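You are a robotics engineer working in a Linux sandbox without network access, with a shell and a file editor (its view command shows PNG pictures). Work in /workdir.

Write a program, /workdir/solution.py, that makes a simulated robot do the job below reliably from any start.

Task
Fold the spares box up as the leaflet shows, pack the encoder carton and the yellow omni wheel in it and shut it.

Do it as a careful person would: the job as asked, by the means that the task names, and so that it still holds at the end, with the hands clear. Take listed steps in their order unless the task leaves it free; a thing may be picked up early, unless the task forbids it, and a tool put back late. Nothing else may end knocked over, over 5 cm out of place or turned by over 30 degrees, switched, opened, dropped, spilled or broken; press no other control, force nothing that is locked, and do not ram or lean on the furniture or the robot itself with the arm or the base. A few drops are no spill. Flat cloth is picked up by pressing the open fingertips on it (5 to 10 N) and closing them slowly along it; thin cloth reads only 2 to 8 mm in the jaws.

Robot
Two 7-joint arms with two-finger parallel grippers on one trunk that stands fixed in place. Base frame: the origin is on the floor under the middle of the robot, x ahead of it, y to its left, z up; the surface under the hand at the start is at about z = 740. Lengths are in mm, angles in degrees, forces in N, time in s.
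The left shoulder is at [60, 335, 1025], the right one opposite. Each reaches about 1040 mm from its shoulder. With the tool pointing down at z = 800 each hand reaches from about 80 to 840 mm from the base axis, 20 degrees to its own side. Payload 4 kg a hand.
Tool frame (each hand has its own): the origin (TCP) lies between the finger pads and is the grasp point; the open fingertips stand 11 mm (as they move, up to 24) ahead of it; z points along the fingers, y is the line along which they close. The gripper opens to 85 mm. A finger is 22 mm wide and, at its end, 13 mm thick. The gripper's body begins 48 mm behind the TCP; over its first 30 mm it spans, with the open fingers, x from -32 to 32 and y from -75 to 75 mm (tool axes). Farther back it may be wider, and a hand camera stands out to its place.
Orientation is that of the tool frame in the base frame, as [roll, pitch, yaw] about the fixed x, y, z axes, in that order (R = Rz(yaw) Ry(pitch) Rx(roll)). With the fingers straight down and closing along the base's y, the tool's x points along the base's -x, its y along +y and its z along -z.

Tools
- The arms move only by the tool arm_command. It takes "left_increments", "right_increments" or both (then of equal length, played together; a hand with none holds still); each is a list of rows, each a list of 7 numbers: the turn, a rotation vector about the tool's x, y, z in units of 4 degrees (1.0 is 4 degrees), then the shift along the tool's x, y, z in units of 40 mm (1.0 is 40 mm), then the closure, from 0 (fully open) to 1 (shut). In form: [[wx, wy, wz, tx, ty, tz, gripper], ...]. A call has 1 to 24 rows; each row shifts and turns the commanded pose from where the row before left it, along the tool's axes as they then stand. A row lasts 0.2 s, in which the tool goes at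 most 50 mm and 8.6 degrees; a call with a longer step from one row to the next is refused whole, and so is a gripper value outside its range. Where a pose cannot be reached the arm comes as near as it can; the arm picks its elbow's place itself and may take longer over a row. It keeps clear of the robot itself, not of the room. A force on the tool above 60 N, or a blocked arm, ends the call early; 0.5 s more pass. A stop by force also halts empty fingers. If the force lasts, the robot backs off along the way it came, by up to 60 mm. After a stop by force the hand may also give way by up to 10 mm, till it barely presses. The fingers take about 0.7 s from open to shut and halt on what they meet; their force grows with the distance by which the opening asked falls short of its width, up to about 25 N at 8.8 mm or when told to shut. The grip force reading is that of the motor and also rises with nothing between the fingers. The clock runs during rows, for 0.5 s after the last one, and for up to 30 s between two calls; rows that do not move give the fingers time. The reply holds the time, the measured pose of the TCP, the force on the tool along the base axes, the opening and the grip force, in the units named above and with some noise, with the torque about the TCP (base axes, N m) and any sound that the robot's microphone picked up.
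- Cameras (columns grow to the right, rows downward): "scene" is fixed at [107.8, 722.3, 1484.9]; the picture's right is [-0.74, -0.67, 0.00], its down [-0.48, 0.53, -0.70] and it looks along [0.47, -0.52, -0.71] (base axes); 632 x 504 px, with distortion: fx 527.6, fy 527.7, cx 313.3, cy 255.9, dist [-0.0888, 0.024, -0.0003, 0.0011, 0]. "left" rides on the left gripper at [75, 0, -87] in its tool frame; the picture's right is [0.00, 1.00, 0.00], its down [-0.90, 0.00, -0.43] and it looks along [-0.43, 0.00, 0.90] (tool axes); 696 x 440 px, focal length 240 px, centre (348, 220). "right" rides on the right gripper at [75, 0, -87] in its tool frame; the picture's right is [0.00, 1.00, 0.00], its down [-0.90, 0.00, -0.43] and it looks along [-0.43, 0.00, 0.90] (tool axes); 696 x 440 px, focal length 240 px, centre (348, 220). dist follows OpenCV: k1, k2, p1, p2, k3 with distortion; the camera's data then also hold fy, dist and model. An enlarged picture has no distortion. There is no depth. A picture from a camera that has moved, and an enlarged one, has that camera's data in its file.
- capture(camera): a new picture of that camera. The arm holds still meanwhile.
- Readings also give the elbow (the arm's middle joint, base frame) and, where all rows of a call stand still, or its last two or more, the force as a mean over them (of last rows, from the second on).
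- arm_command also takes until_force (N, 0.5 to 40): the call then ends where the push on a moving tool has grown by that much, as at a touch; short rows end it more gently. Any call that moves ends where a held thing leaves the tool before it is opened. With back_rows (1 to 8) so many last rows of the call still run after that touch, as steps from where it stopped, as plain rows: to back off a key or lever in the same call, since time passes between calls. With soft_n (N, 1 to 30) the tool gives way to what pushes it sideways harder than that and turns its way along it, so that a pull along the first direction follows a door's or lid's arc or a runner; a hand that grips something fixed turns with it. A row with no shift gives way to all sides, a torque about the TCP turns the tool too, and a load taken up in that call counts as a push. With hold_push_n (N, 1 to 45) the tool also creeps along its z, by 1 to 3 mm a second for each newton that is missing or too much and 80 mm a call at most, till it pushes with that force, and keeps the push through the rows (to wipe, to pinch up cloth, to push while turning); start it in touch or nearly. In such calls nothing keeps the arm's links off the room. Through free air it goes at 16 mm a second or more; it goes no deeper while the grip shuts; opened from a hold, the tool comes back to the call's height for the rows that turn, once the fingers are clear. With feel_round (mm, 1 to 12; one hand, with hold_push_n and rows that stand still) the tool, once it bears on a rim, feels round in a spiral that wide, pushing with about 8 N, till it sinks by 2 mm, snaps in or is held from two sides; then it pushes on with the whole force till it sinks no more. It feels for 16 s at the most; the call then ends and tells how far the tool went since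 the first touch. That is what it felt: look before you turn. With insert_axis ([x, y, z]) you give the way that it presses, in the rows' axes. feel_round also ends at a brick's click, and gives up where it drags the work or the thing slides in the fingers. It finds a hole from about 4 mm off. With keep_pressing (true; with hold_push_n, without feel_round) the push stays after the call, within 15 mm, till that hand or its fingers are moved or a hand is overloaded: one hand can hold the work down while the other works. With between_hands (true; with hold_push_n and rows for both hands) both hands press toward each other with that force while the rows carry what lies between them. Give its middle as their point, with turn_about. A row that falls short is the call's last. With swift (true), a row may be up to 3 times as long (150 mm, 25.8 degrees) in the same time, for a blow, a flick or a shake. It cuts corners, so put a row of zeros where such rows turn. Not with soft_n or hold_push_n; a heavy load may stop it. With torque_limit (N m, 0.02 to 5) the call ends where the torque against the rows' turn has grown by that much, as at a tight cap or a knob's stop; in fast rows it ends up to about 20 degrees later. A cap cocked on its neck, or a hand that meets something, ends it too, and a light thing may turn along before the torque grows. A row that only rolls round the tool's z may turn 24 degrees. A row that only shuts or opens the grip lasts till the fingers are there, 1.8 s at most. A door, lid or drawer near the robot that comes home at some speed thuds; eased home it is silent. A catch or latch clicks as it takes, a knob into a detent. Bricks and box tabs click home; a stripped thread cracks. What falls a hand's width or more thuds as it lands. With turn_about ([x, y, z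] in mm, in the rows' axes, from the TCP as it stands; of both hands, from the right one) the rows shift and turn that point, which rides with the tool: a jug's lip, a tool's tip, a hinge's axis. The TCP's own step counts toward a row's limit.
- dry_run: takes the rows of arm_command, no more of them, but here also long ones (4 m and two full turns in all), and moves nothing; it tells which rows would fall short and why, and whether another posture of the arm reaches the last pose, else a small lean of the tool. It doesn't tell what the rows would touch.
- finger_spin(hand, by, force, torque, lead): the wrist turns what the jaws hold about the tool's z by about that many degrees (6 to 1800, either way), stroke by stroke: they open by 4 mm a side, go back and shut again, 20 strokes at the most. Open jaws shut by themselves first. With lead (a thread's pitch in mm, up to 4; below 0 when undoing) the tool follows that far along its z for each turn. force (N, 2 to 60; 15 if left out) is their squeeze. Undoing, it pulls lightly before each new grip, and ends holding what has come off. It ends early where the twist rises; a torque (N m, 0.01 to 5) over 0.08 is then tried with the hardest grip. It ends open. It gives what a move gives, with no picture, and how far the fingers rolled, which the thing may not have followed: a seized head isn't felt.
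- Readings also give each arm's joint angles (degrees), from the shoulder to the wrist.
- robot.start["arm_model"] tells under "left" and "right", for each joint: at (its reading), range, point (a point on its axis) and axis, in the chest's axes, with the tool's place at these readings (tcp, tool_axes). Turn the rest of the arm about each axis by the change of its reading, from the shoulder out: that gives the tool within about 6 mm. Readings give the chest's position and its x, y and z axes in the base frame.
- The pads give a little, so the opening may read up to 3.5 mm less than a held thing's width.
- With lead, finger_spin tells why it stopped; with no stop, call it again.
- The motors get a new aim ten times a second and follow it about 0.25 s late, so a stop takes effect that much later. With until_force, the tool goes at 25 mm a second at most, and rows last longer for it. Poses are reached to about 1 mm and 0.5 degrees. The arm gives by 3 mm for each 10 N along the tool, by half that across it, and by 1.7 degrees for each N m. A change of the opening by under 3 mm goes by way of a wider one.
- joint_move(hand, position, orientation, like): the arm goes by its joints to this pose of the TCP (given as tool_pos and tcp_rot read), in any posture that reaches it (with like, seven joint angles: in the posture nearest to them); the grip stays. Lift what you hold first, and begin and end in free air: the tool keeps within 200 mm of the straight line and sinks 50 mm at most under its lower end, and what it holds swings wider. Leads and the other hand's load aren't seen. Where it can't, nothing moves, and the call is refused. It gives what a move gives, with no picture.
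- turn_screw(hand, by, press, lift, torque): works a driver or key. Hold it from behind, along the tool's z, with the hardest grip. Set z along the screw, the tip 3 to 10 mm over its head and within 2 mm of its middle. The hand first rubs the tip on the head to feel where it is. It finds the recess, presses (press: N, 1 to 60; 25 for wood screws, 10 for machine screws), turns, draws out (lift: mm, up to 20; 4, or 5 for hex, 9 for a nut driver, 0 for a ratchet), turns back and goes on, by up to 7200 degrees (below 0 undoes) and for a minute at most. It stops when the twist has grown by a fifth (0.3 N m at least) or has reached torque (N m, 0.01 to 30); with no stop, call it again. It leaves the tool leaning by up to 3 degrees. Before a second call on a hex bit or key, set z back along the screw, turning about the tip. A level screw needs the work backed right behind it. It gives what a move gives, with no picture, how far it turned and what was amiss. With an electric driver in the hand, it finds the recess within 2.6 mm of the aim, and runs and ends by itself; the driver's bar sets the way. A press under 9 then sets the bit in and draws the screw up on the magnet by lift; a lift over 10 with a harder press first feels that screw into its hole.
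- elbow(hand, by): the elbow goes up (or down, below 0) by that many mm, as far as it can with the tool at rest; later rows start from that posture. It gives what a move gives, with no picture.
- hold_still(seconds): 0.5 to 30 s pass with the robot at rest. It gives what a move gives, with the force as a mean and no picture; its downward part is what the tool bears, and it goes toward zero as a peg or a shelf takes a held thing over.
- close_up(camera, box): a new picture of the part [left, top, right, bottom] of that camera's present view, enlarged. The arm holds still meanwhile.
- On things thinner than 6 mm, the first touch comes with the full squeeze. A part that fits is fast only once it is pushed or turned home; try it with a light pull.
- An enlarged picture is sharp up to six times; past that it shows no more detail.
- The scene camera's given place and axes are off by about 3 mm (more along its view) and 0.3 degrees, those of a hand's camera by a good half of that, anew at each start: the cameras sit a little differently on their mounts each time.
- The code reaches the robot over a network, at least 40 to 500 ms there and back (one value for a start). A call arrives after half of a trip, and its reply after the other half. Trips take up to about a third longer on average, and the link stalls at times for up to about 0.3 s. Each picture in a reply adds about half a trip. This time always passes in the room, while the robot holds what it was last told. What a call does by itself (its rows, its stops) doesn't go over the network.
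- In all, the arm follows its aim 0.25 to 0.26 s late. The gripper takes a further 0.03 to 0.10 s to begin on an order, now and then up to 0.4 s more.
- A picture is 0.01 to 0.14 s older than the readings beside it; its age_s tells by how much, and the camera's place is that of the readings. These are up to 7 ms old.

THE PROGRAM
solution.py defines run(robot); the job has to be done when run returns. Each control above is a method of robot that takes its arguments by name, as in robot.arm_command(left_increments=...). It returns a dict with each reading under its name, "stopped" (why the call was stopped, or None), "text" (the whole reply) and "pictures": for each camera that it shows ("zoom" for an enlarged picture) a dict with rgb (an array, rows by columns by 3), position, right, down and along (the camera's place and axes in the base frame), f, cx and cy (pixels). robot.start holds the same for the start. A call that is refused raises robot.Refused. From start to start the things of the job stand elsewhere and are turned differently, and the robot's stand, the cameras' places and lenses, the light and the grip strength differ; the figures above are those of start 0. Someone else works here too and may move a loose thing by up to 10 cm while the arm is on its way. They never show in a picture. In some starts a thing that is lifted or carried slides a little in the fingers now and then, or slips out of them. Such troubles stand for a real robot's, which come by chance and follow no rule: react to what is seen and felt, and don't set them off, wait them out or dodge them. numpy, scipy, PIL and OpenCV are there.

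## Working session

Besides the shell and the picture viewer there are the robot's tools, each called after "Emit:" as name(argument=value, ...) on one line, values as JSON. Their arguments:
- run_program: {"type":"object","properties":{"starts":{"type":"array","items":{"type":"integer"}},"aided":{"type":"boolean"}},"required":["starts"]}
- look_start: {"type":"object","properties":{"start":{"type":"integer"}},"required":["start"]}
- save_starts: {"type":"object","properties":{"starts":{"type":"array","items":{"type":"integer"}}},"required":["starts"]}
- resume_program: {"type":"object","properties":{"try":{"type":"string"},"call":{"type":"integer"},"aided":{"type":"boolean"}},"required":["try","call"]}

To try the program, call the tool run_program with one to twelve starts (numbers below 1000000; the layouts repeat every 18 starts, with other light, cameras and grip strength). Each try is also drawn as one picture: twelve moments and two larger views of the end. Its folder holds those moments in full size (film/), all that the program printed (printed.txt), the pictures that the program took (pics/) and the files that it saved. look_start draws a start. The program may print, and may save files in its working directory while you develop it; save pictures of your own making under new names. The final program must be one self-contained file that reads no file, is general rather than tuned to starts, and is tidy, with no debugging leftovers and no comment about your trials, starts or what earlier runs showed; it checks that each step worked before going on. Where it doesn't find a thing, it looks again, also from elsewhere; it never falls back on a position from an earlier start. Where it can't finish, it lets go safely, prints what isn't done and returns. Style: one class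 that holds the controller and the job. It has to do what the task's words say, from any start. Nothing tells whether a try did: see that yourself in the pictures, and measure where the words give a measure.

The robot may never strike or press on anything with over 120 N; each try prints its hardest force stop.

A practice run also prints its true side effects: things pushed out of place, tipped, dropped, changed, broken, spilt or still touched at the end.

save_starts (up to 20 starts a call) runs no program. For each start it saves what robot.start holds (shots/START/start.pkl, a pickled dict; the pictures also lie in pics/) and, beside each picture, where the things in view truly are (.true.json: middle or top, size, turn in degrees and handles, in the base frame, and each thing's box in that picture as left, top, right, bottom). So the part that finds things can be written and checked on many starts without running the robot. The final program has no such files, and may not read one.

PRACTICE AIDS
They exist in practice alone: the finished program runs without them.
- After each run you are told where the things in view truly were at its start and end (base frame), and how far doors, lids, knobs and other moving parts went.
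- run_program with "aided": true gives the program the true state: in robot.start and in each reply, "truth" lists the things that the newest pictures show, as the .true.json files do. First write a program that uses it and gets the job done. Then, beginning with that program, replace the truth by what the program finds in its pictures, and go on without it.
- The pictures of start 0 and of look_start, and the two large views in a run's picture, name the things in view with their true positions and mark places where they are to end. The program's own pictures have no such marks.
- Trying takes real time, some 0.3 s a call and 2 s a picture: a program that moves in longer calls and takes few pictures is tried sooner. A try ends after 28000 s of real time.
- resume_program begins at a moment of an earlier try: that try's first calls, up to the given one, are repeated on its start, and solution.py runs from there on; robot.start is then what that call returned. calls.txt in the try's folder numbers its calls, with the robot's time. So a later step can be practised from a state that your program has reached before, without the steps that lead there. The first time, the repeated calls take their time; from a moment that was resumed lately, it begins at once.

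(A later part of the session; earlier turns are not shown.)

```bash
cd /workdir && sed -n 420,860p dev/main.py
```

```text
        cut = np.s_[low[1]:high[1], low[0]:high[0]]
        seen, usable = shrunk(view['brown'][cut]), shrunk(view['usable'][cut]) ** 2

        def differences(state):
            drawn = shrunk(self.render(view, state, (*low, *high), min(2, 3 / coarse)))
            return cv2.GaussianBlur((drawn - seen) * usable, (0, 0), 0.8).ravel()

        return differences

    def fit(self, views, doubts, levels=(6, 3, 3, 1.5, 1.5)):
        """Fits the parts of the state named in `doubts` (name: how far off it may be) to the views."""
        names, doubt = list(doubts), np.array(list(doubts.values()), float)
        before = np.array([self.state[name] for name in names])
        unit = np.array([PER_PIXEL[name] for name in names])
        for coarse in levels:
            now = np.array([self.state[name] for name in names])
            normal, pull = np.diag(1 / doubt ** 2), (before - now) / doubt ** 2
            for view in views:
                differences = self.comparer(view, coarse)
                slopes = np.array([(differences({**self.state, name: value + step})
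                                    - differences({**self.state, name: value - step})) / (2 * step)
                                   for name, value, step in zip(names, now, unit * coarse * 0.6)])
                normal += slopes @ slopes.T * coarse ** 2
                pull -= slopes @ differences(self.state) * coarse ** 2
            change = np.linalg.solve(normal, pull)
            self.state.update(zip(names, now + np.clip(change, -4 * unit * coarse, 4 * unit * coarse)))

    def choose(self, views, options, coarse=4):
        """Takes over the option (some values of the state) that looks most like the views."""
        comparers = [self.comparer(view, coarse) for view in views]
        self.state.update(min(options, key=lambda option: sum(
            np.abs(differences({**self.state, **option})).sum() for differences in comparers)))

    def mismatch(self, view):
        """The share of the box's expected brown that the view does not show."""
        drawn = self.render(view, self.state, (0, 0, *view['brown'].shape[::-1]), 1) * view['usable']
        return (drawn * (1 - view['brown'])).sum() / (drawn.sum() + 1)

    def find_blank(self, views):
        """Finds the flat blank anywhere in the views."""
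        brown = np.max([self.on_table(view, view['brown'] * view['usable']) for view in views], axis=0) > 0.5
        labels, count = ndimage.label(ndimage.binary_opening(brown, iterations=3))
        sizes = np.bincount(labels.ravel())[1:]
        if count == 0 or sizes.max() * CELL ** 2 < 30000:
            return False
        middle = CELLS[labels == 1 + sizes.argmax()].mean(0)
        self.state.update(x=middle[0], y=middle[1])
        self.choose(views, [dict(zip(POSE, (*middle - 35 * cs(heading), heading)))
                            for heading in range(0, 360, 10)], 16)
        self.fit(views, dict(x=100, y=100, heading=30), (16, 12, 8, 6, 3, 3))
        return min(self.mismatch(view) for view in views) < 0.1

    def find_good(self, view, name, z=0):
        """(x, y, azimuth of its length, width) of a thing that the view shows z over the table, or None."""
        length, width, low, high = GOODS[name]
        mask = view[name]
        gap = int(np.clip(2000 / (view['position'][2] - self.table - z), 2, 14))
        labels, count = ndimage.label(cv2.dilate(mask.astype(np.uint8), np.ones((gap, gap), np.uint8)))
        found, most = None, 12
        for label in range(1, count + 1):
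            pixels = np.argwhere(mask & (labels == label))[:, ::-1].astype(np.int32)
            if len(pixels) <= most:
                continue
            hull = cv2.convexHull(pixels)[:, 0]
            outlines = [self.back_project(view, hull, z + height).astype(np.float32) for height in (low, high)]
            area, common = cv2.intersectConvexConvex(*outlines)
            if 0.3 < area / (length * width) < 1.7:
                (x, y), sides, angle = cv2.minAreaRect(common)
                if max(sides) < 1.4 * length and lookup(self.on_top, (x, y)) > -30:
                    found, most = np.array([x, y, angle + 90 * (sides[0] < sides[1]), min(sides)]), len(pixels)
        return found

    def bare_table(self, view):
        """The map cells that the view shows as bare table."""
        colour = cv2.GaussianBlur(view['colour'], (0, 0), 1.0)
        slope = np.hypot(*np.gradient(colour[..., 2]))
        plain = (slope < 0.016) & (np.abs(colour[..., :2]).max(2) < 0.06) & (colour[..., 2] > -0.9)
        labels = self.on_table(view, ndimage.label(ndimage.binary_opening(plain, iterations=2))[0]).astype(int)
        votes = np.bincount(labels[(abs(CELLS[..., 0] - 450) < 110) & (abs(CELLS[..., 1]) < 400)])
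        return (labels > 0) & np.isin(labels, np.flatnonzero(votes > 150))

    def map_table(self, views):
        """Maps the table top and what stands on it, apart from the blank and the two goods."""
        bare = np.any([self.bare_table(view) for view in views], axis=0)
        top = footprint(CELLS[bare])
        self.on_top = clearance(~top)
        for name in GOODS:
            finds = [(self.find_good(view, name), view['position'][:2]) for view in views]
            finds = [(np.linalg.norm(found[:2] - eye), tuple(found)) for found, eye in finds if found is not None]
            if finds:
                self.goods[name] = np.array(min(finds)[1])
                bare |= np.linalg.norm(CELLS - self.goods[name][:2], axis=-1) < 48
        bare |= clearance(footprint(placed(BLANK_RIM, self.box_pose()))) < 10
        overhang = (self.on_top < 12) & (CELLS[..., 0] < 400)
        self.room = clearance(ndimage.binary_opening(~bare & ~overhang, iterations=2))

    def survey(self):
        """Looks over the whole table with both hand cameras and returns the pictures."""
        self.move_both({hand: [self.raised(hand, 345)] for hand in SIDE})
        views = []
        for y in (400, 150):
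            self.move_both({hand: [self.upright(450, k * y, 330, k * 90)] for hand, k in SIDE.items()})
            views += [self.shoot(hand) for hand in SIDE]
        return views

    def look(self, hand, u, v, panels=(), z=40, poses=()):
        """Takes the hand's camera over (u, v) and measures the box; `panels` may stand at any angle."""
        origin, axes = self.box_frame()
        azimuth = lean_and_azimuth(self.aim[hand][1], hand)[2]
        x, y = (origin + axes @ (u, v, 0))[:2] - CAMERA_OUT * cs(azimuth)
        self.move(hand, [self.raised(hand, self.clear_z), self.upright(x, y, self.clear_z + z, azimuth)])
        self.take_aim(hand)
        view = self.shoot(hand)
        self.measure(view, panels, poses)
        return view

    def measure(self, view, panels=(), poses=()):
        self.bent += [name for name in (*panels, *(poses[0] if poses else ())) if name not in self.bent]
        for lost in (False, True):
            if lost:
                x, y, heading = self.box_pose()
                shifts = range(-120, 121, 20)
                self.choose([view], [dict(x=x + dx, y=y + dy, heading=heading + turn)
                                     for dx, dy, turn in product(shifts, shifts, (-20, 0, 20))], 16)
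                self.fit([view], dict(x=40, y=40, heading=20), (16, 12, 8))
            self.fit([view], dict(x=10, y=10, heading=4), (8, 5))
            self.choose([view], [{}, *poses])
            for name in 2 * list(panels):
                angles = range(-50 if name[0] == 'ear' else 0, 121, 10)
                self.choose([view], [{}] + [{name: angle} for angle in angles])
            self.fit([view], dict(x=10, y=10, heading=4) | dict.fromkeys(self.bent, 6), (4, 3, 1.5, 1.5))
            if self.mismatch(view) < 0.25:
                return
        raise Trouble('the box is not to be seen')

    def calibrate(self):
        """Learns how the cameras sit on the hands, from the flat blank seen from several sides."""
        views = []
        for turned in (0, 1):
            self.move_both({hand: [self.raised(hand, 190), self.pose(
                (CAMERA_OUT * (turned - 1), 40 + self.outward(hand) * 125, 180),
                turned * 90 * self.outward(hand), width=OPEN)] for hand in SIDE})
            views += [self.shoot(hand) for hand in SIDE]
        self.fit(views, dict(x=20, y=20, heading=5), (8, 4))
        self.fit(views, dict(x=20, y=20, heading=5) | MOUNT, (3, 1.5, 1.5))

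    # ------------------------------------------------ making room for the work

    def reach(self, hand, points):
        """How far inside its reach the hand is, upright over points [..., (x, y)] of the table."""
        distance = np.linalg.norm(points - np.array([60, 335 * SIDE[hand]]), axis=-1)
        return np.minimum(distance - 240, 728 - distance)

    def goods_gaps(self, points):
        """For each good, the gap between it and the nearest of the points [..., n, (x, y)]."""
        return np.array([np.linalg.norm(points - good[:2], axis=-1).min(-1) - 38 for good in self.goods.values()])

    def spot_cost(self, poses):
        """How ill places of the blank suit the folding, which needs a hand at each of its ends."""
        area = placed(WORK_AREA, poses)
        tight = np.maximum(12 - lookup(self.room, area).min(-1), 0) + np.maximum(-lookup(self.on_top, area).min(-1), 0)
        return (((poses[..., 0] - 470) / 25) ** 2 + (poses[..., 1] / 45) ** 2
                + (wrap(poses[..., 2] - 90, 180) / 5) ** 2 + tight + 3 * (self.goods_gaps(area) < 10).sum(0))

    def route(self, goal):
        """The best way for the blank to a goal, by one pose between, as (cost, poses)."""
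        start = self.box_pose()
        goal = np.array([*goal[:2], start[2] + wrap(goal[2] - start[2])])
        shifts = range(-150, 151, 30)
        vias = np.array([(*(start + goal)[:2] / 2 + (dx, dy), start[2] + share * (goal[2] - start[2]))
                         for dx, dy, share in product(shifts, shifts, (0, 0.25, 0.5, 0.75, 1))])[:, None]
        t = np.linspace(0, 1, 13)[:, None]
        ways = np.concatenate([start + t * (vias - start), vias + t[1:] * (goal - vias)], axis=1)
        rims = placed(BLANK_RIM, ways)
        sweep = np.linalg.norm(np.diff(rims, axis=1), axis=-1).max(-1)
        tight = (np.maximum(30 - lookup(self.room, rims).min(-1), 0)
                 + np.maximum(90 - lookup(self.on_top, ways[..., :2]), 0))
        cost = (sweep * (1 + (tight[:, 1:] / 12) ** 2)).sum(1) / 120 + 3 * (self.goods_gaps(rims).min(-1) < 15).sum(0)
        return cost.min(), ways[cost.argmin()]

    def plan(self):
        """The way of the blank to a good place for folding; only its present pose if it lies well."""
        options = []
        for heading in (90, -90):
            goals = np.array(list(product(range(410, 541, 10), range(-160, 161, 10),
                                          range(heading - 10, heading + 11, 5))), float)
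            costs = self.spot_cost(goals)
            cost, way = self.route(goals[costs.argmin()])
            options.append((cost + costs.min(), way))
        options.append((self.spot_cost(self.box_pose()) - 1, self.box_pose()[None]))
        return min(options, key=lambda option: option[0])[1]

    def clear_way(self, way):
        """Sets a good aside if the blank or the fingers would meet it; tells whether it moved one."""
        swept = np.any([footprint(points) for points in (*placed(BLANK_RIM, way), placed(WORK_RIM, way[-1]))], axis=0)
        gap = clearance(swept)
        for name, good in self.goods.items():
            if lookup(gap, good[:2]) > 42:
                continue
            hand = 'left' if good[1] > way[-1, 1] else 'right'
            others = [np.linalg.norm(CELLS - other[:2], axis=-1) - 40 for other in self.goods.values()
                      if other is not good]
            space = np.min([gap - 10, self.room, self.on_top - 15, self.reach(hand, CELLS) + 30, *others], axis=0)
            cost = np.linalg.norm(CELLS - good[:2], axis=-1) + 20 * np.maximum(75 - space, 0)
            self.set_aside(name, hand, CELLS[np.unravel_index(cost.argmin(), cost.shape)])
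            return True
        return False

    def drag(self, way):
        """Slides the blank along the first stretch of a way, with open fingers on one of its sides."""
        way = way[:max(2, np.argmin([*(abs(way[:, 2] - way[0, 2]) <= 32), False]))]
        options = []
        for hand, su, camera in product(SIDE, (1, -1), (90, -90)):
            spots = placed([(105 * su, 0)], way)[:, 0]
            azimuths = way[:, 2] + camera * su + 0.15 * (way[:, 2] - way[0, 2])
            azimuths += wrap(azimuths[0] + 20 * SIDE[hand]) - 20 * SIDE[hand] - azimuths[0]
            merit = min(self.reach(hand, spots).min(), 3 * (lookup(self.on_top, spots).min() - 45),
                        5 * (145 - abs(azimuths + 20 * SIDE[hand]).max()), 150)
            options.append((merit - 100 * (camera < 0) + 0.1 * SIDE[hand] * spots[:, 1].mean(), hand, spots, azimuths))
        _, hand, spots, azimuths = max(options, key=lambda option: option[0])
        self.stand_aside(self.other(hand))
        before = self.box_pose()
        self.move(hand, [self.raised(hand, 150), self.upright(*spots[0], 140, azimuths[0])])
        self.find_flat(hand)
        if np.abs(placed(BLANK_RIM, self.box_pose()) - placed(BLANK_RIM, before)).max() > 15:
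            return
        self.press(hand, lambda z: self.upright(*spots[0], z, azimuths[0]), CARD, 12)
        z = self.aim[hand][0][2] - self.table - tip_ahead(OPEN)
        self.move(hand, [self.upright(*spot, z, azimuth) for spot, azimuth in zip(spots, azimuths)] + [STAY], 20)
        self.state.update(zip(POSE, way[-1]))
        self.rise(hand, 190)
        self.find_flat(hand)

    def find_flat(self, hand):
        """Measures the flat blank from where the hand is, else from above the whole table."""
        view = self.shoot(hand)
        self.fit([view], dict(x=30, y=30, heading=10), (12, 8, 5, 3))
        if self.mismatch(view) > 0.1 and not self.find_blank(self.survey()):
            raise Trouble('the flat blank is not to be seen')

    def lay_out(self):
        """Finds everything and brings the blank to where both hands can work on it."""
        self.move_both({hand: [self.raised(hand, 345)] for hand in SIDE})
        for hand in sorted(SIDE, key=lambda hand: -abs(self.aim[hand][0][1])):
            position, axes, _ = self.upright(450, 400 * SIDE[hand], 330, 90 * SIDE[hand])
            self.call('joint_move', hand=hand, position=position.tolist(), like=[-9, 12, 0, 87, 0, 81, -81],
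                      orientation=Rotation.from_matrix(axes).as_euler('xyz', degrees=True).tolist())
            self.take_aim(hand)
        views = self.survey()
        if not self.find_blank(views):
            raise Trouble('the flat blank is not to be seen')
        self.map_table(views)
        for _ in range(14):
            way = self.plan()
            if self.clear_way(way):
                continue
            if len(way) == 1:
                break
            self.drag(way)
        if abs(wrap(self.state['heading'] - 90, 180)) > 20:
            raise Trouble('the blank does not follow the fingers')
        self.flip = 1 if cs(self.state['heading'])[1] > 0 else -1
        self.front_hand, self.lid_hand = ('right', 'left')[::self.flip]
        self.calibrate()

    # --------------------------------------------------------------- folding

    @staticmethod
    def other(hand):
        return 'left' if hand == 'right' else 'right'

    def outward(self, hand):
        """The sign of v on that hand's side."""
        return 1 if hand == self.lid_hand else -1

    def let_go(self, z=None):
        if self.held:
            self.rise(self.held[0], z)
        self.held = None

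    def hold(self, hand, u, v, push=30, lean=28, narrow=False):
        """Pins the box to the table at (u, v), the hand leaning away from the other one."""
        if self.held == (hand, u, v):
            return
        self.let_go()
        k, other = self.outward(hand), self.other(hand)
        if k * (v - self.in_box(self.aim[other][0][:2])[1]) < 70:
            self.move(other, [self.raised(other, self.clear_z),
                              self.pose((0, v - k * 120, self.clear_z + 20), -k * 90, width=OPEN)])
        self.held = (hand, u, v)
        fingers = dict(camera=0) if narrow else dict(camera=k * 90, width=44, x=11)
        self.press(hand, lambda z: self.pose((u, v, z + 4 * narrow), lean=(0, k * lean), **fingers), CARD, push)

    def hold_tray(self):
        """Pins the floor with shut fingers that reach in between the back ears."""
        self.hold(self.lid_hand, 0, 34, push=35, lean=42, narrow=True)

    def repeat(self, step, *arguments, tries=3):
        """Does a step till it tells that it worked; after trouble the hands draw back first."""
        why = 'it does not stay as it should'
        for attempt in range(tries):
            try:
                if step(attempt, *arguments):
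                    return
            except Trouble as trouble:
                why = trouble
                self.draw_back()
        raise Trouble(why)

    def draw_back(self):
        self.held = None
        for hand in SIDE:
            self.take_aim(hand)
            self.move(hand, [self.raised(hand, self.aim[hand][0][2] - self.table + 20)], 8)
            self.rise(hand)

    def beside(self, hinge, azimuth, camera):
        """Gives poses with the outer finger's pad so far from a hinge toward `azimuth`, and so high."""
        def at(out, z, width=45, lean=12):
            return self.pose((*hinge + out * cs(azimuth), z), camera, lean * cs(azimuth), width, azimuth)
        return at

    def break_crease(self, hand, hinge, azimuth, length, camera, names):
        """Lifts a flat panel by its edge once, so that it rests high enough for a finger to get under it."""
        at = self.beside(np.array(hinge), azimuth, camera)
        bite = [(length + out, -3.5) for out in (9, 7, 2, -3, -8, -13, -15, -15)]
        bite += [cs(angle) * (length - 15, length - 7.5) for angle in (2, 6, 11, 17, 24, 32, 40, 40, 40)]
        self.move(hand, [at(length + 9, z, OPEN, 4.5) for z in (90, 6)])
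        self.move(hand, [at(*point, OPEN, 4.5) for point in bite])
        if self.force(hand)[:2] @ cs(azimuth) < 2:
            return False
        back = [length * cs(34) - (10, 0), length * cs(25) - (2, 0), (length + 3, 15), (length + 10, 12)]
        self.move(hand, [at(*point, OPEN, 4.5) for point in back] + [STAY])
        self.state.update(dict.fromkeys(names, 14 / len(names)))
        self.measure(self.shoot(hand))
        self.move(hand, [at(length + 8, 3)])
        return True

    def fold_panel(self, hand, name, hinge, length, camera, top, dwell):
        """Folds a panel about a hinge that lies on the table, as far as `top`, and lets it spring back."""
        azimuth = PANELS[name][2]
        at = self.beside(np.array(hinge), azimuth, camera)

        def on_arc(angle, width=30):
            out, z = (length - 9) * cs(angle) + (1.5 * cs(angle)[1] - 2.5 * (angle > 90), CARD / 2)
            return at(out, z, width)

        if self.state[name] > 7:
            self.move(hand, [at(length + 8, 90), at(length + 8, 3)])
        elif not self.break_crease(hand, hinge, azimuth, length, camera, [name]):
            return
        self.move(hand, [at(length, 2), at(length - 6, 2)] + [on_arc(angle, 45) for angle in (6, 14, 24, 36)])
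        self.move(hand, [on_arc(angle) for angle in np.linspace(50, top, (top - 36) // 14)] + [STAY] * dwell, 12)
        self.move(hand, [on_arc(angle) for angle in np.arange(top - 16, top / 2 - 25, -17)]
                  + [at(25 if top > 150 else 45, 70, 30)], 15)
        self.state[name] = 0.55 * top

    def fold_side(self, attempt, su):
        name = ('side', su)
        self.hold(self.lid_hand, -15 * su, 26)
        self.fold_panel(self.front_hand, name, (81.5 * su, -35), 47, -90, 158 + 3 * attempt, 30)
        ears = [('ear', su, -1), ('ear', su, 1)]
        self.state.update(dict.fromkeys(ears, -20))
        self.look(self.front_hand, 0, -125, [name, *ears])
        return self.state[name] > 72

    def overhang(self, lean, against, height):
        """How far shut fingers that lean so reach beyond their tip against a direction, up to a height."""
        up = np.linspace(0, 46, 24)
        across, thick = np.where(up < 38, 11, 19.5), np.interp(up, (0, 7, 46), (6.5, 13, 37))
        hull = np.concatenate([np.column_stack([i * across, k * thick, -up]) for i, k in product((1, -1), (1, -1))])
        hull = hull @ leaning(lean, 0).T
        return -(hull[hull[:, 2] < height, :2] @ against).min()

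    def fold_ear(self, attempt, su, sv):
        name = ('ear', su, sv)
        hand = self.lid_hand if sv > 0 else self.front_hand
        self.hold(self.other(hand), 0, -100 if sv > 0 else 48, push=15)

        def on_arc(angle, off=0, z=None):
            along, outside = cs(angle)[::-1] * (-su, sv), cs(angle) * (su, sv)
            lean = (su * np.interp(angle, (0, 50, 120), (4, 8, -8)), sv * np.interp(angle, (0, 60), (12, 25)))
            low = np.interp(angle, (0, 40, 90, 150), (9, 11, 14, 11))
            gap = CARD / 2 + self.overhang(lean, outside, 46 - low) + off
            return self.pose((*(82 * su, 53.3 * sv) + 40 * along + gap * outside, z or low), 0, lean)

        top = 158 + 3 * attempt
        self.move(hand, [on_arc(0, 42, 85), on_arc(0, 42)])
        self.move(hand, [on_arc(angle) for angle in (*range(0, 91, 15), *np.linspace(105, top, 4))] + [STAY] * 8, 20)
        # the fingers rise on the way back, or their knuckles would catch the ear's edge and drag it along
        self.move(hand, [on_arc(angle, z=z) for angle, z in ((130, 14), (110, 19), (95, 25), (82, 31), (72, 38), (70, 85))], 25)
        self.state[name] = 80
        self.look(hand, 20 + 55 * su, 135 * sv, [name])
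        return self.state[name] > (75 if sv < 0 else 55)

    def square_sides(self, attempt):
        """Pushes both sides upright, so that the front ears lie low enough for the front wall."""
        hand = self.front_hand
        self.hold_tray()
        for su in (1, -1):
            way = [(120, 80), (120, 28), (100, 28), (94, 28), (90, 28), (90, 28), (90, 28), (96, 28), (110, 30),
                   (110, 90)]
            self.move(hand, [self.pose((su * u, -15, z), -90, (8 * su, 0)) for u, z in way], 30)
            self.state['side', su] = 88
        self.look(hand, 0, -125)
        return min(self.state['side', 1], self.state['side', -1]) > 82

    @staticmethod
    def inner_wall_point(front, roll, r):
        """(v, z) on the inner wall's outer face, r from its hinge; `roll` is its angle to the front wall."""
        along = 47 * cs(front) + 7 * cs(front + 0.62 * roll) + r * cs(front + roll) + 1.5 * cs(front + roll - 90)
        return (-56.5, CARD / 2) + along * (-1, 1)

    def look_at_front(self):
        """The curled wall hides much of the outline, so a small shift of the box in this view is not believed."""
        before = self.box_pose()
        self.look(self.front_hand, 70, -30, poses=[dict(front=front, top=0.6 * roll, inner=0.4 * roll)
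                                                   for front in range(0, 91, 15) for roll in range(0, 181, 30)])
        if np.abs(placed(BLANK_RIM, self.box_pose()) - placed(BLANK_RIM, before)).max() < 12:
            self.state.update(zip(POSE, before))

    def fork(self, v, z, width=44, lean=0):
        """The front hand with the tip of its outer finger at (v, z), the other finger toward the box."""
        return self.pose((0, v, z), 0, (0, -lean), width, -90)

    def crease_front(self, attempt):
        """Curls the inner wall up, grips it and raises the front wall by it; both spring half way back."""
        hand, point, fork = self.front_hand, self.inner_wall_point, self.fork
        self.hold_tray()
        if self.state['top'] + self.state['inner'] > 7:
            self.move(hand, [fork(-168, z, lean=12) for z in (120, 3)])
        elif not self.break_crease(hand, (0, -106), -90, 50.5, 0, ['top', 'inner']):
            self.look_at_front()
            return False
        under_edge = [(-158, 2), (-151, 2)] + [point(front, roll, 46) + (3.4, -8.8) for front, roll in
                                               ((0, 16), (1, 25), (2, 35), (3, 48), (3, 60), (3, 72))]
        self.move(hand, [fork(v, z, lean=12) for v, z in under_edge]
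                  + [fork(*point(2, 82, 34), lean=8), fork(*point(2, 88, 12), 30), STAY], 10)
        self.move(hand, [fork(*point(2, 88, 12), width) for width in (20, 10, 0)] + [STAY] * 2)
```

```bash
cd /workdir && sed -n 860,1300p dev/main.py
```

```text
        def gripping(front, lean, squash=0):
            """The inner wall leans that far toward the box; `squash` pushes it toward the front wall's hinge."""
            v, z = point(front, 90 + lean - front, 12) + (1.5 + squash, 0)
            return fork(v, z, 0, -lean)

        # of the two creases the push bends the upper one, which lets the inner wall come down far enough later
        self.move(hand, [gripping(5, lean, lean / 4) for lean in range(5, 31, 5)] + [STAY] * 3)
        self.move(hand, [gripping(5, 30, 3)] + [gripping(front, 30) for front in range(12, 69, 8)] + [STAY] * 2, 10)
        self.move(hand, [(None, None, 12), (None, None, 24)] + [fork(*point(front, 60, 12), 30, 10 - 0.6 * front)
                                                                for front in (56, 42, 28)] + [fork(-112, 110, 30)], 20)
        self.look_at_front()
        return self.state['front'] > 25

    def close_front(self):
        """One finger backs the front wall while the other rolls the inner wall down against it."""
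        hand, fork = self.front_hand, self.fork
        self.move(hand, [fork(-150, 110, 38, 30), fork(-150, 39, 38, 45), fork(-115, 39, 38, 45)])
        self.move(hand, [fork(-61, 39, 38, 45), STAY], 10)
        self.move(hand, [fork(-61, 39, 38, lean) for lean in range(40, -1, -5)] + [STAY] * 2)
        self.move(hand, [fork(-61, 21, 38)] + [STAY] * 2, 5)
        self.move(hand, [fork(-60, 5, 35)] + [STAY] * 2, 5)
        for _ in range(3):
            # the fingers rise as they close, or their friction would wedge the tabs on the floor
            self.move(hand, [fork(-59.5, z, width) for z, width in ((4.5, 32), (6, 28), (8, 24), (11, 20), (14, 14))]
                      + [STAY] * 3)
            closed = self.readings[hand + '_width'] < 18
            if closed:
                break
            self.move(hand, [fork(-59.5, z, 35) for z in (14, 14, 4.5)])
        if closed:
            self.move(hand, [fork(-56.5, 14, 5), STAY, STAY])
            self.move(hand, [STAY] * 8, hold_push_n=40)
            self.take_aim(hand)
        self.move(hand, [(None, None, 30 if closed else 50), STAY, STAY, self.raised(hand, 95)[:2] + (None,)], 30)
        return closed

    def lock_front(self, attempt):
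        """Closes the double wall and presses on it till both tabs click into their slots."""
        hand = self.front_hand
        self.hold_tray()
        if self.close_front():
            self.move(hand, [self.pose((0, -51, z), 0) for z in (70, 70, 56)])
            for z in range(50, 37, -3):
                if self.clicks < 2:
                    self.move(hand, [self.pose((0, -51, z), 0), STAY, STAY])
        if self.clicks < 2:
            self.look_at_front()
            return False
        self.state.update(LOCKED)
        self.bent = [name for name in self.bent if name not in LOCKED]
        self.look(hand, 70, -30)
        return True

    def fold_wing(self, attempt, su):
        name = ('wing', su)
        self.hold(self.front_hand, -15 * su, 111)
        self.fold_panel(self.lid_hand, name, (77 * su, 172), 39, 90, 166 + 5 * attempt, 5 + 10 * attempt)
        self.look(self.lid_hand, 0, 265, [name])
        return self.state[name] > 86

    def fold_flap(self, attempt):
        """The flap is creased only so far that it stays springy: that is what keeps the lid shut."""
        self.hold(self.front_hand, 0, 115, lean=35)
        self.fold_panel(self.lid_hand, 'flap', (0, 206.5), 38.5, 0, 98 + 6 * attempt, 0)
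        self.look(self.lid_hand, 60, 290, ['flap'])
        return self.state['flap'] > 38

    @staticmethod
    def lid_point(back, lid, r, flap=None):
        """(v, z) on the outer face of the lid, or of its flap, r from that panel's hinge."""
        point, angle = (56.5, CARD / 2) + 47 * cs(back), back + lid
        if flap is not None:
            point, angle = point + 103 * cs(angle), angle + flap
        return point + r * cs(angle) + CARD / 2 * cs(angle - 90)

    def behind_lid(self, v, z):
        return self.pose((0, v, z), 90, (0, 32), x=-11)

    def round_back(self, r, angle):
        return self.behind_lid(*(56.5, CARD / 2) + r * cs(angle))

    def raise_back(self, attempt):
        hand = self.lid_hand
        self.hold(self.front_hand, 0, 22, push=15, lean=35)

        def under_flap(angle, flap):
            return self.behind_lid(*self.lid_point(angle, 0.87 * angle, 20, flap))

        self.move(hand, [self.behind_lid(255, self.clear_z), self.behind_lid(255, 60), self.behind_lid(245, 17)])
        self.move(hand, [under_flap(angle, 58) for angle in (0, 4, 10, 17, 24, 32)] + [STAY] * 4, 20)
        self.move(hand, [under_flap(angle, 52) for angle in (22, 12, 4)]
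                  + [self.behind_lid(240, 45), self.round_back(165, 6)], 25)
        self.move(hand, [self.round_back(145, 7), self.round_back(138, 12)]
                  + [self.round_back(134, angle) for angle in (20, 30, 40, 50, 60, 70, 80, 87)] + [STAY] * 4, 20)
        self.move(hand, [self.round_back(135, angle) for angle in (75, 62, 50, 33)]
                  + [self.round_back(175, 30), self.behind_lid(220, 160)], 25)
        self.clear_z = 175
        self.state.update(back=36, lid=1)
        self.let_go()
        self.look(self.front_hand, 0, -40, ['back', 'lid'], z=0)
        return self.state['back'] + self.state['lid'] > 25

    # --------------------------------------------------------------- packing

    def search(self, name, hand):
        """Looks for a good from above its last place, then over the whole table."""
        self.rise(hand, 260)
        views = [self.shoot(hand)] if name in self.goods else []
        if not views or self.find_good(views[0], name) is None:
            views = self.survey()
        finds = [(self.find_good(view, name), view['position'][:2]) for view in views]
        finds = [(np.linalg.norm(found[:2] - eye), tuple(found)) for found, eye in finds if found is not None]
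        if not finds:
            raise Trouble(f'the {name} is not to be seen')
        self.goods[name] = np.array(min(finds)[1])

    def grip_azimuth(self, name, hand):
        good = self.goods[name]
        if name == CARTON:
            return SIDE[hand] * 40 + wrap(good[2] - SIDE[hand] * 40, 180)
        azimuths = SIDE[hand] * np.arange(-45, 121, 15)
        fingers = good[:2] + np.array([-55, 55])[:, None, None] * cs(azimuths + 90).T
        return azimuths[(np.minimum(lookup(self.room, fingers).min(0), 35) - abs(azimuths - SIDE[hand] * 90) / 10).argmax()]

    def pick(self, name, hand):
        """Grips a good and lifts it a little; returns the grip's azimuth."""
        self.rise(hand)
        for _ in range(8):
            x, y, turn, _ = self.goods[name]
            azimuth = self.grip_azimuth(name, hand)
            self.move(hand, [self.upright(x, y, z, azimuth) for z in (self.clear_z - 20, 55)])
            found = self.find_good(self.shoot(hand), name)
            if found is None:
                self.search(name, hand)
                continue
            self.goods[name] = found
            if np.linalg.norm(found[:2] - (x, y)) > 15:
                continue
            if name == CARTON:
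                azimuth += wrap(found[2] - azimuth, 180)
            size = GOODS[name][1]
            position, axes, _ = self.upright(*found[:2], 4, azimuth, size)
            self.move(hand, [(position + (0, 0, 22), axes, min(size + 30, OPEN))], 15)
            if not self.move(hand, [(position, axes, None)], until_force=6)['stopped']:
                self.move(hand, [(position, axes, 0)] + [STAY] * 4)
                self.carrying = True
                try:
                    self.move(hand, [(position + (0, 0, 15), axes, 0), STAY], 10)
                    if self.readings[hand + '_width'] > 12:
                        return azimuth
                except Trouble:
                    pass
            self.release(hand, OPEN)
        raise Trouble(f'the {name} cannot be picked up')

    def release(self, hand, width):
        self.carrying = False
        self.move(hand, [(None, None, width), STAY, STAY])
        self.move(hand, [self.raised(hand, self.aim[hand][0][2] - self.table + 25)], 15)
        self.rise(hand)

    def carry(self, name, hand, way, down):
        """Carries the gripped good along a way and sets it down; tells whether it stayed in the fingers."""
        grip = self.readings[hand + '_width']
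        try:
            self.move(hand, way, 25)
            if self.readings[hand + '_width'] > 12:
                self.move(hand, [down], until_force=4)
                self.release(hand, min(grip + 6, OPEN))
                return True
        except Trouble:
            pass
        self.release(hand, OPEN)
        self.goods[name][:2] = self.aim[hand][0][:2]
        return False

    def set_aside(self, name, hand, spot):
        self.stand_aside(self.other(hand))
        azimuth = self.pick(name, hand)
        x, y = self.goods[name][:2]
        line = np.linspace((x, y), spot, 20)
        z = 20 if lookup(self.room, line).min() > 45 and (self.goods_gaps(line) < 40).sum() == 1 else 65
        size = GOODS[name][1]
        way = [self.upright(*xy, height, azimuth, size)[:2] + (0,) for xy, height in
               (((x, y), z), (spot, z), (spot, 14), (spot, 4))]
        self.carry(name, hand, way[:-1], way[-1])
        self.search(name, hand)

    def in_tray(self, name):
        u, v = self.in_box(self.goods[name][:2])
        return abs(u) < 62 and abs(v - 2) < 32

    def look_inside(self, hand, names):
        view = self.look(hand, 0, 40 * self.outward(hand), z=0)
        for name in names:
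            found = self.find_good(view, name, CARD)
            if found is None:
                self.search(name, hand)
            else:
                self.goods[name] = found

    def pack(self, attempt, name, u):
        """Brings a good into the tray at (u, 2)."""
        if name not in self.goods:
            self.search(name, self.front_hand)
        hand = 'left' if self.goods[name][1] > self.state['y'] else 'right'
        self.stand_aside(self.other(hand))
        self.pick(name, hand)
        size, over = GOODS[name][1], 150 if hand == self.lid_hand else 70
        way = [self.pose((u, 2, z), 90 * self.outward(hand), width=size)[:2] + (0,) for z in (over, 58, 20, 6.5)]
        self.carry(name, hand, [self.raised(hand, over + tip_ahead(size))] + way[:-1], way[-1])
        self.look_inside(hand, [name])
        return self.in_tray(name)

    def push_carton_aside(self, attempt):
        """Slides the carton to the far side, a finger behind it and one outside the wall, to leave room."""
        hand = min(SIDE, key=lambda hand: np.linalg.norm(self.in_box(self.aim[hand][0][:2])))
        v = np.clip(self.in_box(self.goods[CARTON][:2])[1], -12, 16)

        def astride(u, z, width=OPEN):
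            return self.pose((u, v, z), 90 * self.outward(hand), width=width, pad=0)

        self.move(hand, [astride(92, 160), astride(92, 30), astride(82.5, 30)])
        if not self.move(hand, [astride(82.5, 13)], until_force=4)['stopped']:
            self.move(hand, [astride(83.5, 13, width) for width in (80, 75, 70, 65, 60, 56, 56, 56)])
        self.move(hand, [astride(87, 15, max(self.aim[hand][2], 64)), STAY, astride(88, 70, max(self.aim[hand][2], 64))], 20)
        self.look_inside(hand, [CARTON])
        return self.in_box(self.goods[CARTON][:2])[0] > 44

    # -------------------------------------------------------------- shutting

    def lower_lid(self, most_force):
        """One hand lowers the lid while the other steadies the box and then tucks the flap in."""
        hand, helper, point = self.lid_hand, self.front_hand, self.lid_point

        def in_front(v, z, lean=25):
            return self.pose((0, v, z), -90, (0, -lean), x=-11)

        def on_flap(lid, flap):
            return in_front(*point(90, lid, 28, flap))

        def on_lid(lid, camera=90):
            return self.pose((0, *point(90, lid, 80) + 11 * abs(cs(lid + 32)[0]) * cs(lid) - (2, 0)), camera, (0, 32))

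        def spreading(width, lean, r):
            return self.pose((0, *point(90, 58, r)), 0, (0, lean), width, -90)

        def spanning(lid, z=38):
            """One finger on the lid and the other behind the back wall."""
            span = (58.3, z) - point(90, lid, 72)
            return self.pose((0, 58.3, z), 0, (0, np.degrees(np.arctan2(-span[1], span[0]))), np.hypot(*span), 90)

        def together(way, helper_way):
            self.move_both({hand: way + [STAY] * 2, helper: helper_way + [STAY] * 2}, 20)
            if np.linalg.norm(self.force(hand)) > most_force:
                raise Trouble('the lid meets something')

        def shifted(pose, v, z, wider=0):
            return pose[0] + self.box_frame()[1] @ (0, v, z), pose[1], pose[2] + wider

        steady = [in_front(-70, 46, 38), in_front(-58.5, 44, 38)]
        self.move_both({hand: [self.raised(hand, self.clear_z), self.behind_lid(220, 160)],
                        helper: [self.raised(helper, self.clear_z), in_front(-80, 120, 38)]})
        if self.state['lid'] < 20:
            self.move_both({hand: [self.round_back(175, 30), self.round_back(135, 30)], helper: steady}, 30)
            together([self.round_back(135, angle) for angle in (42, 55, 65, 75, 85, 92)], [])
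            together([on_lid(lid) for lid in (12, 25, 35, 45, 52, 58)], [])
            together([on_lid(58, camera=0)] + [spreading(width, 29, 76) for width in (10, 25, 40, 55, 70, OPEN)]
                     + [spreading(OPEN, 36, 72), spanning(58)], [])
        else:
            self.move_both({hand: [shifted(spanning(58), 100, z) for z in (100, 0)], helper: steady})
            together([spanning(58)], [])
        if self.state['lid'] < 72:
            together([], [in_front(-85, 50, 38), in_front(-92, 95, 30), in_front(-75, 112), in_front(-50, 112)])
            together([], [on_flap(58, 50), on_flap(58, 60), on_flap(59, 70)])
            together([spanning(lid) for lid in (59, 61, 62, 63)],
                     [on_flap(60, 81), on_flap(61, 92), on_flap(62, 105), on_flap(63, 120)])
            together([spanning(lid) for lid in (66, 70, 74)],
                     [in_front(-36, 62), in_front(-38, 58), in_front(-40, 56.5)])
            together([spanning(78, 36), spanning(85, 33)], [in_front(-48, 58), in_front(-65, 62)])
        together([spanning(85, 33), spanning(90, 31)] + [STAY] * 8, [])
        self.move(hand, [shifted(self.aim[hand], v, z, 6) for v, z in ((4, 15), (30, 110))], 10)
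        self.move(helper, [in_front(-100, 130)], 20)

    def shut(self, attempt):
        """Shuts the lid, then feels how high its front edge stands and looks that no inside shows."""
        hand = self.front_hand
        try:
            self.lower_lid(10 + 8 * attempt)
        except Trouble:
            self.draw_back()
        self.stand_aside(self.lid_hand)
        self.move(hand, [self.raised(hand, self.clear_z), self.pose((0, -60, 160), -90, width=OPEN)])
        view = self.shoot(hand)
        origin, axes = self.box_frame()
        opening = np.array(list(product(range(-65, 66, 5), range(-40, 46, 5), [50]))) @ axes.T + origin
        columns, rows = self.project(view, opening).astype(int).T
        if np.mean(view['brown'][rows, columns]) > 0.2:
            self.measure(view, poses=[dict(back=back, lid=lid, flap=60)
                                      for back, lid in product(range(40, 91, 10), range(0, 61, 10))])
            return False
        self.move(hand, [self.pose((0, -30, z), -90) for z in (150, 125)])
        self.move(hand, [self.pose((0, -30, z), -90) for z in (65, 47)], 30, until_force=1.5)
        height = self.pad_tip(hand, 0)[2]
        self.rise(hand)
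        self.state['lid'] = 90 - np.degrees(np.arctan((height - 50) / 86))
        return height < 55

    # --------------------------------------------------------------- the job

    def fold_sides(self):
        for su in (-1, 1):
            self.repeat(self.fold_side, su, tries=4)

    def fold_ears(self):
        for sv, su in product((-1, 1), (1, -1)):
            self.repeat(self.fold_ear, su, sv)

    def fold_front(self):
        self.repeat(self.square_sides)
        self.repeat(self.crease_front)
        self.repeat(self.lock_front, tries=4)

    def fold_lid(self):
        for su in (1, -1):
            self.repeat(self.fold_wing, su, tries=4)
        self.repeat(self.fold_flap, tries=4)

    def fold_back(self):
        self.repeat(self.raise_back)

    def pack_carton(self):
        self.repeat(self.pack, CARTON, 24, tries=5)
        self.repeat(self.push_carton_aside)

    def pack_wheel(self):
        self.repeat(self.pack, WHEEL, -21, tries=5)

    def shut_box(self):
        self.repeat(self.shut)

    def steps(self):
        return [('laying the blank out', self.lay_out), ('folding the sides up', self.fold_sides),
                ('folding the ears in', self.fold_ears), ('locking the front wall', self.fold_front),
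                ('folding the wings and the flap', self.fold_lid), ('raising the back wall', self.fold_back),
                ('packing the carton', self.pack_carton), ('packing the wheel', self.pack_wheel),
                ('shutting the box', self.shut_box)]

    def finish(self):
        """Lets go of everything and takes both hands away."""
        try:
            self.carrying = False
            self.draw_back()
            for hand in SIDE:
                self.stand_aside(hand)
        except (Trouble, self.robot.Refused) as trouble:
            print(f'The hands could not be taken right away: {trouble}.')

    def run(self):
        steps = self.steps()
        try:
            while steps:
                steps[0][1]()
                steps.pop(0)
            print('The box is folded, packed and shut.')
        except (Trouble, self.robot.Refused) as trouble:
            print(f'Stopped: {trouble}. Not done: {", ".join(name for name, _ in steps)}.')
        self.finish()


def run(robot):
    BoxPacker(robot).run()
```

```bash
cd /workdir && cat dev/hook.py && cat dev/build.py && cat dev/sum.py && cat dev/ed.py && ls runs | tail -12
```

```text
# ---- development hook ----
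import pickle, base64, zlib, time as _time, traceback as _tb
np.set_printoptions(precision=1, suppress=True, linewidth=200)
LOG=open('log.txt','w')
def log(*a): print(*a,file=LOG,flush=True)
def short(n): return n if isinstance(n,str) else n[0][0].upper()+''.join('+-'[k<0] for k in n[1:])
class Dev(BoxPacker):
    def __init__(s,robot):
        s.cam0={k:v for k,v in robot.start['pictures'].get('scene',{}).items() if k!='rgb'}; s.T={}; s.n=0; s.keep(robot.start); super().__init__(robot)
    def keep(s,r):
        for t in r.get('truth') or []: s.T[t['name'].replace('spares box ','')]=dict(t,t=s.n)
    def call(s,tool,**k):
        r=super().call(tool,**k); s.n+=1; s.keep(r)
        extra=[l[:150] for l in r['text'].split('\n') if l and not l.startswith(('left_','right_','time','chest','left joints','right joints','stops so far','picture'))]
        if extra and tool!='capture' and not ('left the tool' in extra[0] and not s.carrying): log('   !!',s.n,r['time'],extra)
        if tool=='arm_command':
            f={h[0]:r.get(h+'_mean force',r[h+'_wrist_force']) for h in SIDE if h+'_increments' in k}
            print(s.n,r['time'],_tb.extract_stack()[-4].name,*[f"{h} {np.round(s.box_frame()[1].T@v,1)}" for h,v in f.items()],*[r[h+'_width'] for h in SIDE if h[0] in f],*[f"hold {r[h+'_wrist_force'][2]:.0f}" for h in SIDE if s.held and s.held[0]==h],file=FLOG,flush=True)
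            fn=_tb.extract_stack()[-4].name
            if fn in TRACE:
                h=[h for h in SIDE if h+'_increments' in k][0]
                for c in TRACE_CAMS:
                    c={'own':h,'other':s.other(h)}.get(c,c)
                    if c=='zoom':
                        p=s.scene_px(s.box_frame()[0]+(0,0,30)); q=s.robot.close_up(camera='scene',box=[int(x) for x in (*(p-(70,55)),*(p+(70,55)))])
                    else: q=s.robot.capture(camera=c)
                    s.n+=1; s.keep(q)
                b=s.T['spares box']; e=s.in_box(np.array(b['centre'][:2],float))
                log('  ',s.n,fn,'F',np.round(s.box_frame()[1].T@f[h[0]],0),'w',r[h+'_width'],'tip',s.pad_tip(h,90),'box',e,' '.join(f"{short(n)}={s.true(n)['now']:.0f}" for n in TRACE[fn] if s.true(n) and s.true(n)['t']>s.n-len(TRACE_CAMS)))
        return r
    def scene_px(s,p):
        c=s.cam0; q=np.array([c['right'],c['down'],c['along']])@(p-c['position']); return q[:2]/q[2]*c['f']+(c['cx'],c['cy'])
    def true(s,n):
        lr=lambda su:'right' if su*s.flip>0 else 'left'
        k={'front':'front wall','top':'wall top','inner':'inner wall','back':'back wall','lid':'lid','flap':'lid flap'}.get(n) or \
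          {'side':'%s side','wing':'%s lid wing','ear':'%s '+('back' if n[-1]>0 else 'front')+' ear'}[n[0]]%lr(n[1])
        return s.T.get(k)
    def report(s,tag,names=()):
        out=f"{s.n} {s.readings['time']:.0f}s {tag} {s.box_pose()}"
        b=s.T.get('spares box')
        if b: out+=f" err {np.array([s.state['x']-b['centre'][0],s.state['y']-b['centre'][1],wrap(s.state['heading']-90-b['yaw'])])}"+('' if b['t']==s.n else '?')
        for n in s.bent:
            t=s.true(n); d=t and t['t']==s.n
            if n in names or (d and n[0]!='ear' and abs(t['now']-s.state[n])>7): out+=f" {short(n)}={s.state[n]:.0f}"+(f"/{t['now']:.0f}" if d else '')
        log(out)
    def measure(s,view,panels=(),poses=()):
        try: super().measure(view,panels,poses)
        finally: s.report(f'look {s.mismatch(view):.2f}',[*panels,*(poses[0] if poses else ())]); s.dump(view)
    def shut(s,a):
        r=super().shut(a); log(s.n,'shut',r,round(s.state['lid']),{n:s.true(n) and s.true(n)['now'] for n in ('back','lid','flap')}); return r
    def dump(s,view):
        d=s.render(view,s.state,(0,0,696,440),1); im=view['rgb'][...,::-1].copy()
        im[cv2.morphologyEx(d,cv2.MORPH_GRADIENT,np.ones((2,2)))>0]=(255,0,0); cv2.imwrite(f'fit{s.n:03d}.png',im)
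        pickle.dump({k:v for k,v in vars(s).items() if k in('state','flip','bent','table_colour','table')},open(f'state{s.n:03d}.pkl','wb'))
    def find_flat(s,h): super().find_flat(h); s.report('flat')
    def calibrate(s): super().calibrate(); s.report('cal'); log('   ',np.array([s.state[k] for k in MOUNT]))
    def plan(s): w=super().plan(); log(s.n,'plan',w[0],w[len(w)//2],w[-1],f'{s.spot_cost(w[-1]):.1f}'); return w
    def find_good(s,view,name,z=0):
        f=super().find_good(view,name,z); t=s.T.get(name) or s.T.get('yellow '+name)
        if view['position'][2]<1100: log(s.n,name,f,t and (t['centre'],t['yaw']),f is not None and s.in_box(f[:2]))
        return f
    def repeat(s,step,*a,**k):
        def st(i,*a):
            if i: log('RETRY',step.__name__,a,i)
            try: return step(i,*a)
            except Trouble as t: log('TROUBLE',s.n,step.__name__,t); raise
        super().repeat(st,*a,**k)
    def steps(s):
        def wrapped(k,f):
            def g():
                log(f'== step {k} {f.__name__} from call {s.n}')
                pickle.dump({a:v for a,v in vars(s).items() if a not in('robot','readings')},open(f'step{k}.pkl','wb')); f()
            return g
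        return [(n,wrapped(k,f)) for k,(n,f) in enumerate(super().steps())][FIRST:LAST]
FLOG=open('forces.txt','w')
FIRST,LAST,SAVED=0,9,None
TRACE={}; TRACE_CAMS=['own']
def run(robot):
    d=Dev(robot)
    if SAVED and robot.start['time']>0:
        c=[pickle.loads(zlib.decompress(base64.b64decode(x))) for x in SAVED]
        vars(d).update(min(c,key=lambda v:sum(np.linalg.norm(v['aim'][h][0]-robot.start[h+'_tool_pos']) for h in SIDE)))
    elif SAVED: globals()['FIRST']=0
    d.run(); log('cpu',_time.process_time())
import sys,glob,base64,zlib,pickle,os
# build.py [last step]  |  build.py last 'run glob' first   (resume);  dev/extra.py is appended if env X is set
a=sys.argv[1:]; s=open('dev/main.py').read()+open('dev/hook.py').read()
if a: s+=f'LAST={a[0]}\n'
if len(a)>1:
    saved=[]
    for g in a[1].split(','):
      for f in sorted(glob.glob(f'runs/{g}/step{a[2]}.pkl')):
        b=open(f,'rb').read(); saved.append(base64.b64encode(zlib.compress(b))); print(f.split('/')[1],pickle.loads(b)['n'],end='; ')
    s+=f'FIRST={a[2]}\nSAVED={saved!r}\n'
if os.environ.get('X'): s+=os.environ['X']+'\n'
open('solution.py','w').write(s); compile(s,'s','exec')
import sys,glob,re,os
# sum.py runno : one short paragraph per start
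n=sys.argv[1] if len(sys.argv)>1 else sorted(os.listdir('runs'))[-1][:3]
for d in sorted(glob.glob(f'runs/{n}_*'),key=lambda d:int(d.split('start')[1])):
    if not os.path.exists(d+'/log.txt'): print('##',d,'no log'); continue
    L=open(d+'/log.txt').read().split('\n'); out=[]
    for l in L:
        if l.startswith(('RETRY','TROUBLE')) or ' shut ' in l: out.append('\n    '+l[:130]+'\n   ')
        elif l.startswith('   !!'):
            m=re.match(r"   !! (\d+) \S+ ..(.*)",l); t=m.group(2)
            if 'as much as was asked' not in t and 'click' not in t: out.append(f'[{m.group(1)} {t[:70]}]')
        elif ' cal ' in l: out.append('cal '+l.split(' cal ')[1].split(' err')[0].replace('  ',' ')+' '+l.split()[1])
        elif ' look ' in l:
            a=re.findall(r'(\S+=\S+)',l); e=re.search(r'err \[(.*?)\]',l)
            out+=[x for x in a if not (x[0]=='E' and '=-' in x)]
            if e and max(abs(float(x)) for x in e.group(1).split())>3: out.append(f'ERR@{l.split()[0]}[{e.group(1)}]')
        elif re.match(r'\d+ (encoder|omni)',l):
            m=re.search(r'\[([^\[]*)\]$',l)
            if not m: out.append(l.split()[1][0]+'=None')
            elif max(abs(float(x)) for x in m.group(1).split())<70: out.append(l.split()[1][0]+'('+','.join(m.group(1).split())+')')
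    print('##',d[5:],open(d+'/printed.txt').read().strip().split('\n')[-1][:70]); print('   ',' '.join(out))
def edit(pairs,f='dev/main.py'):
    s=open(f).read()
    for a,b in pairs:
        if isinstance(a,tuple):
            i=s.index(a[0]); j=s.index(a[1],i); s=s[:i]+b+s[j:]
        else:
            assert s.count(a)==1,(s.count(a),a); s=s.replace(a,b)
    open(f,'w').write(s)
050_start9
051_start9
052_start0
052_start1
052_start2
052_start3
052_start4
052_start5
053_start15
053_start2
053_start3
053_start4
```

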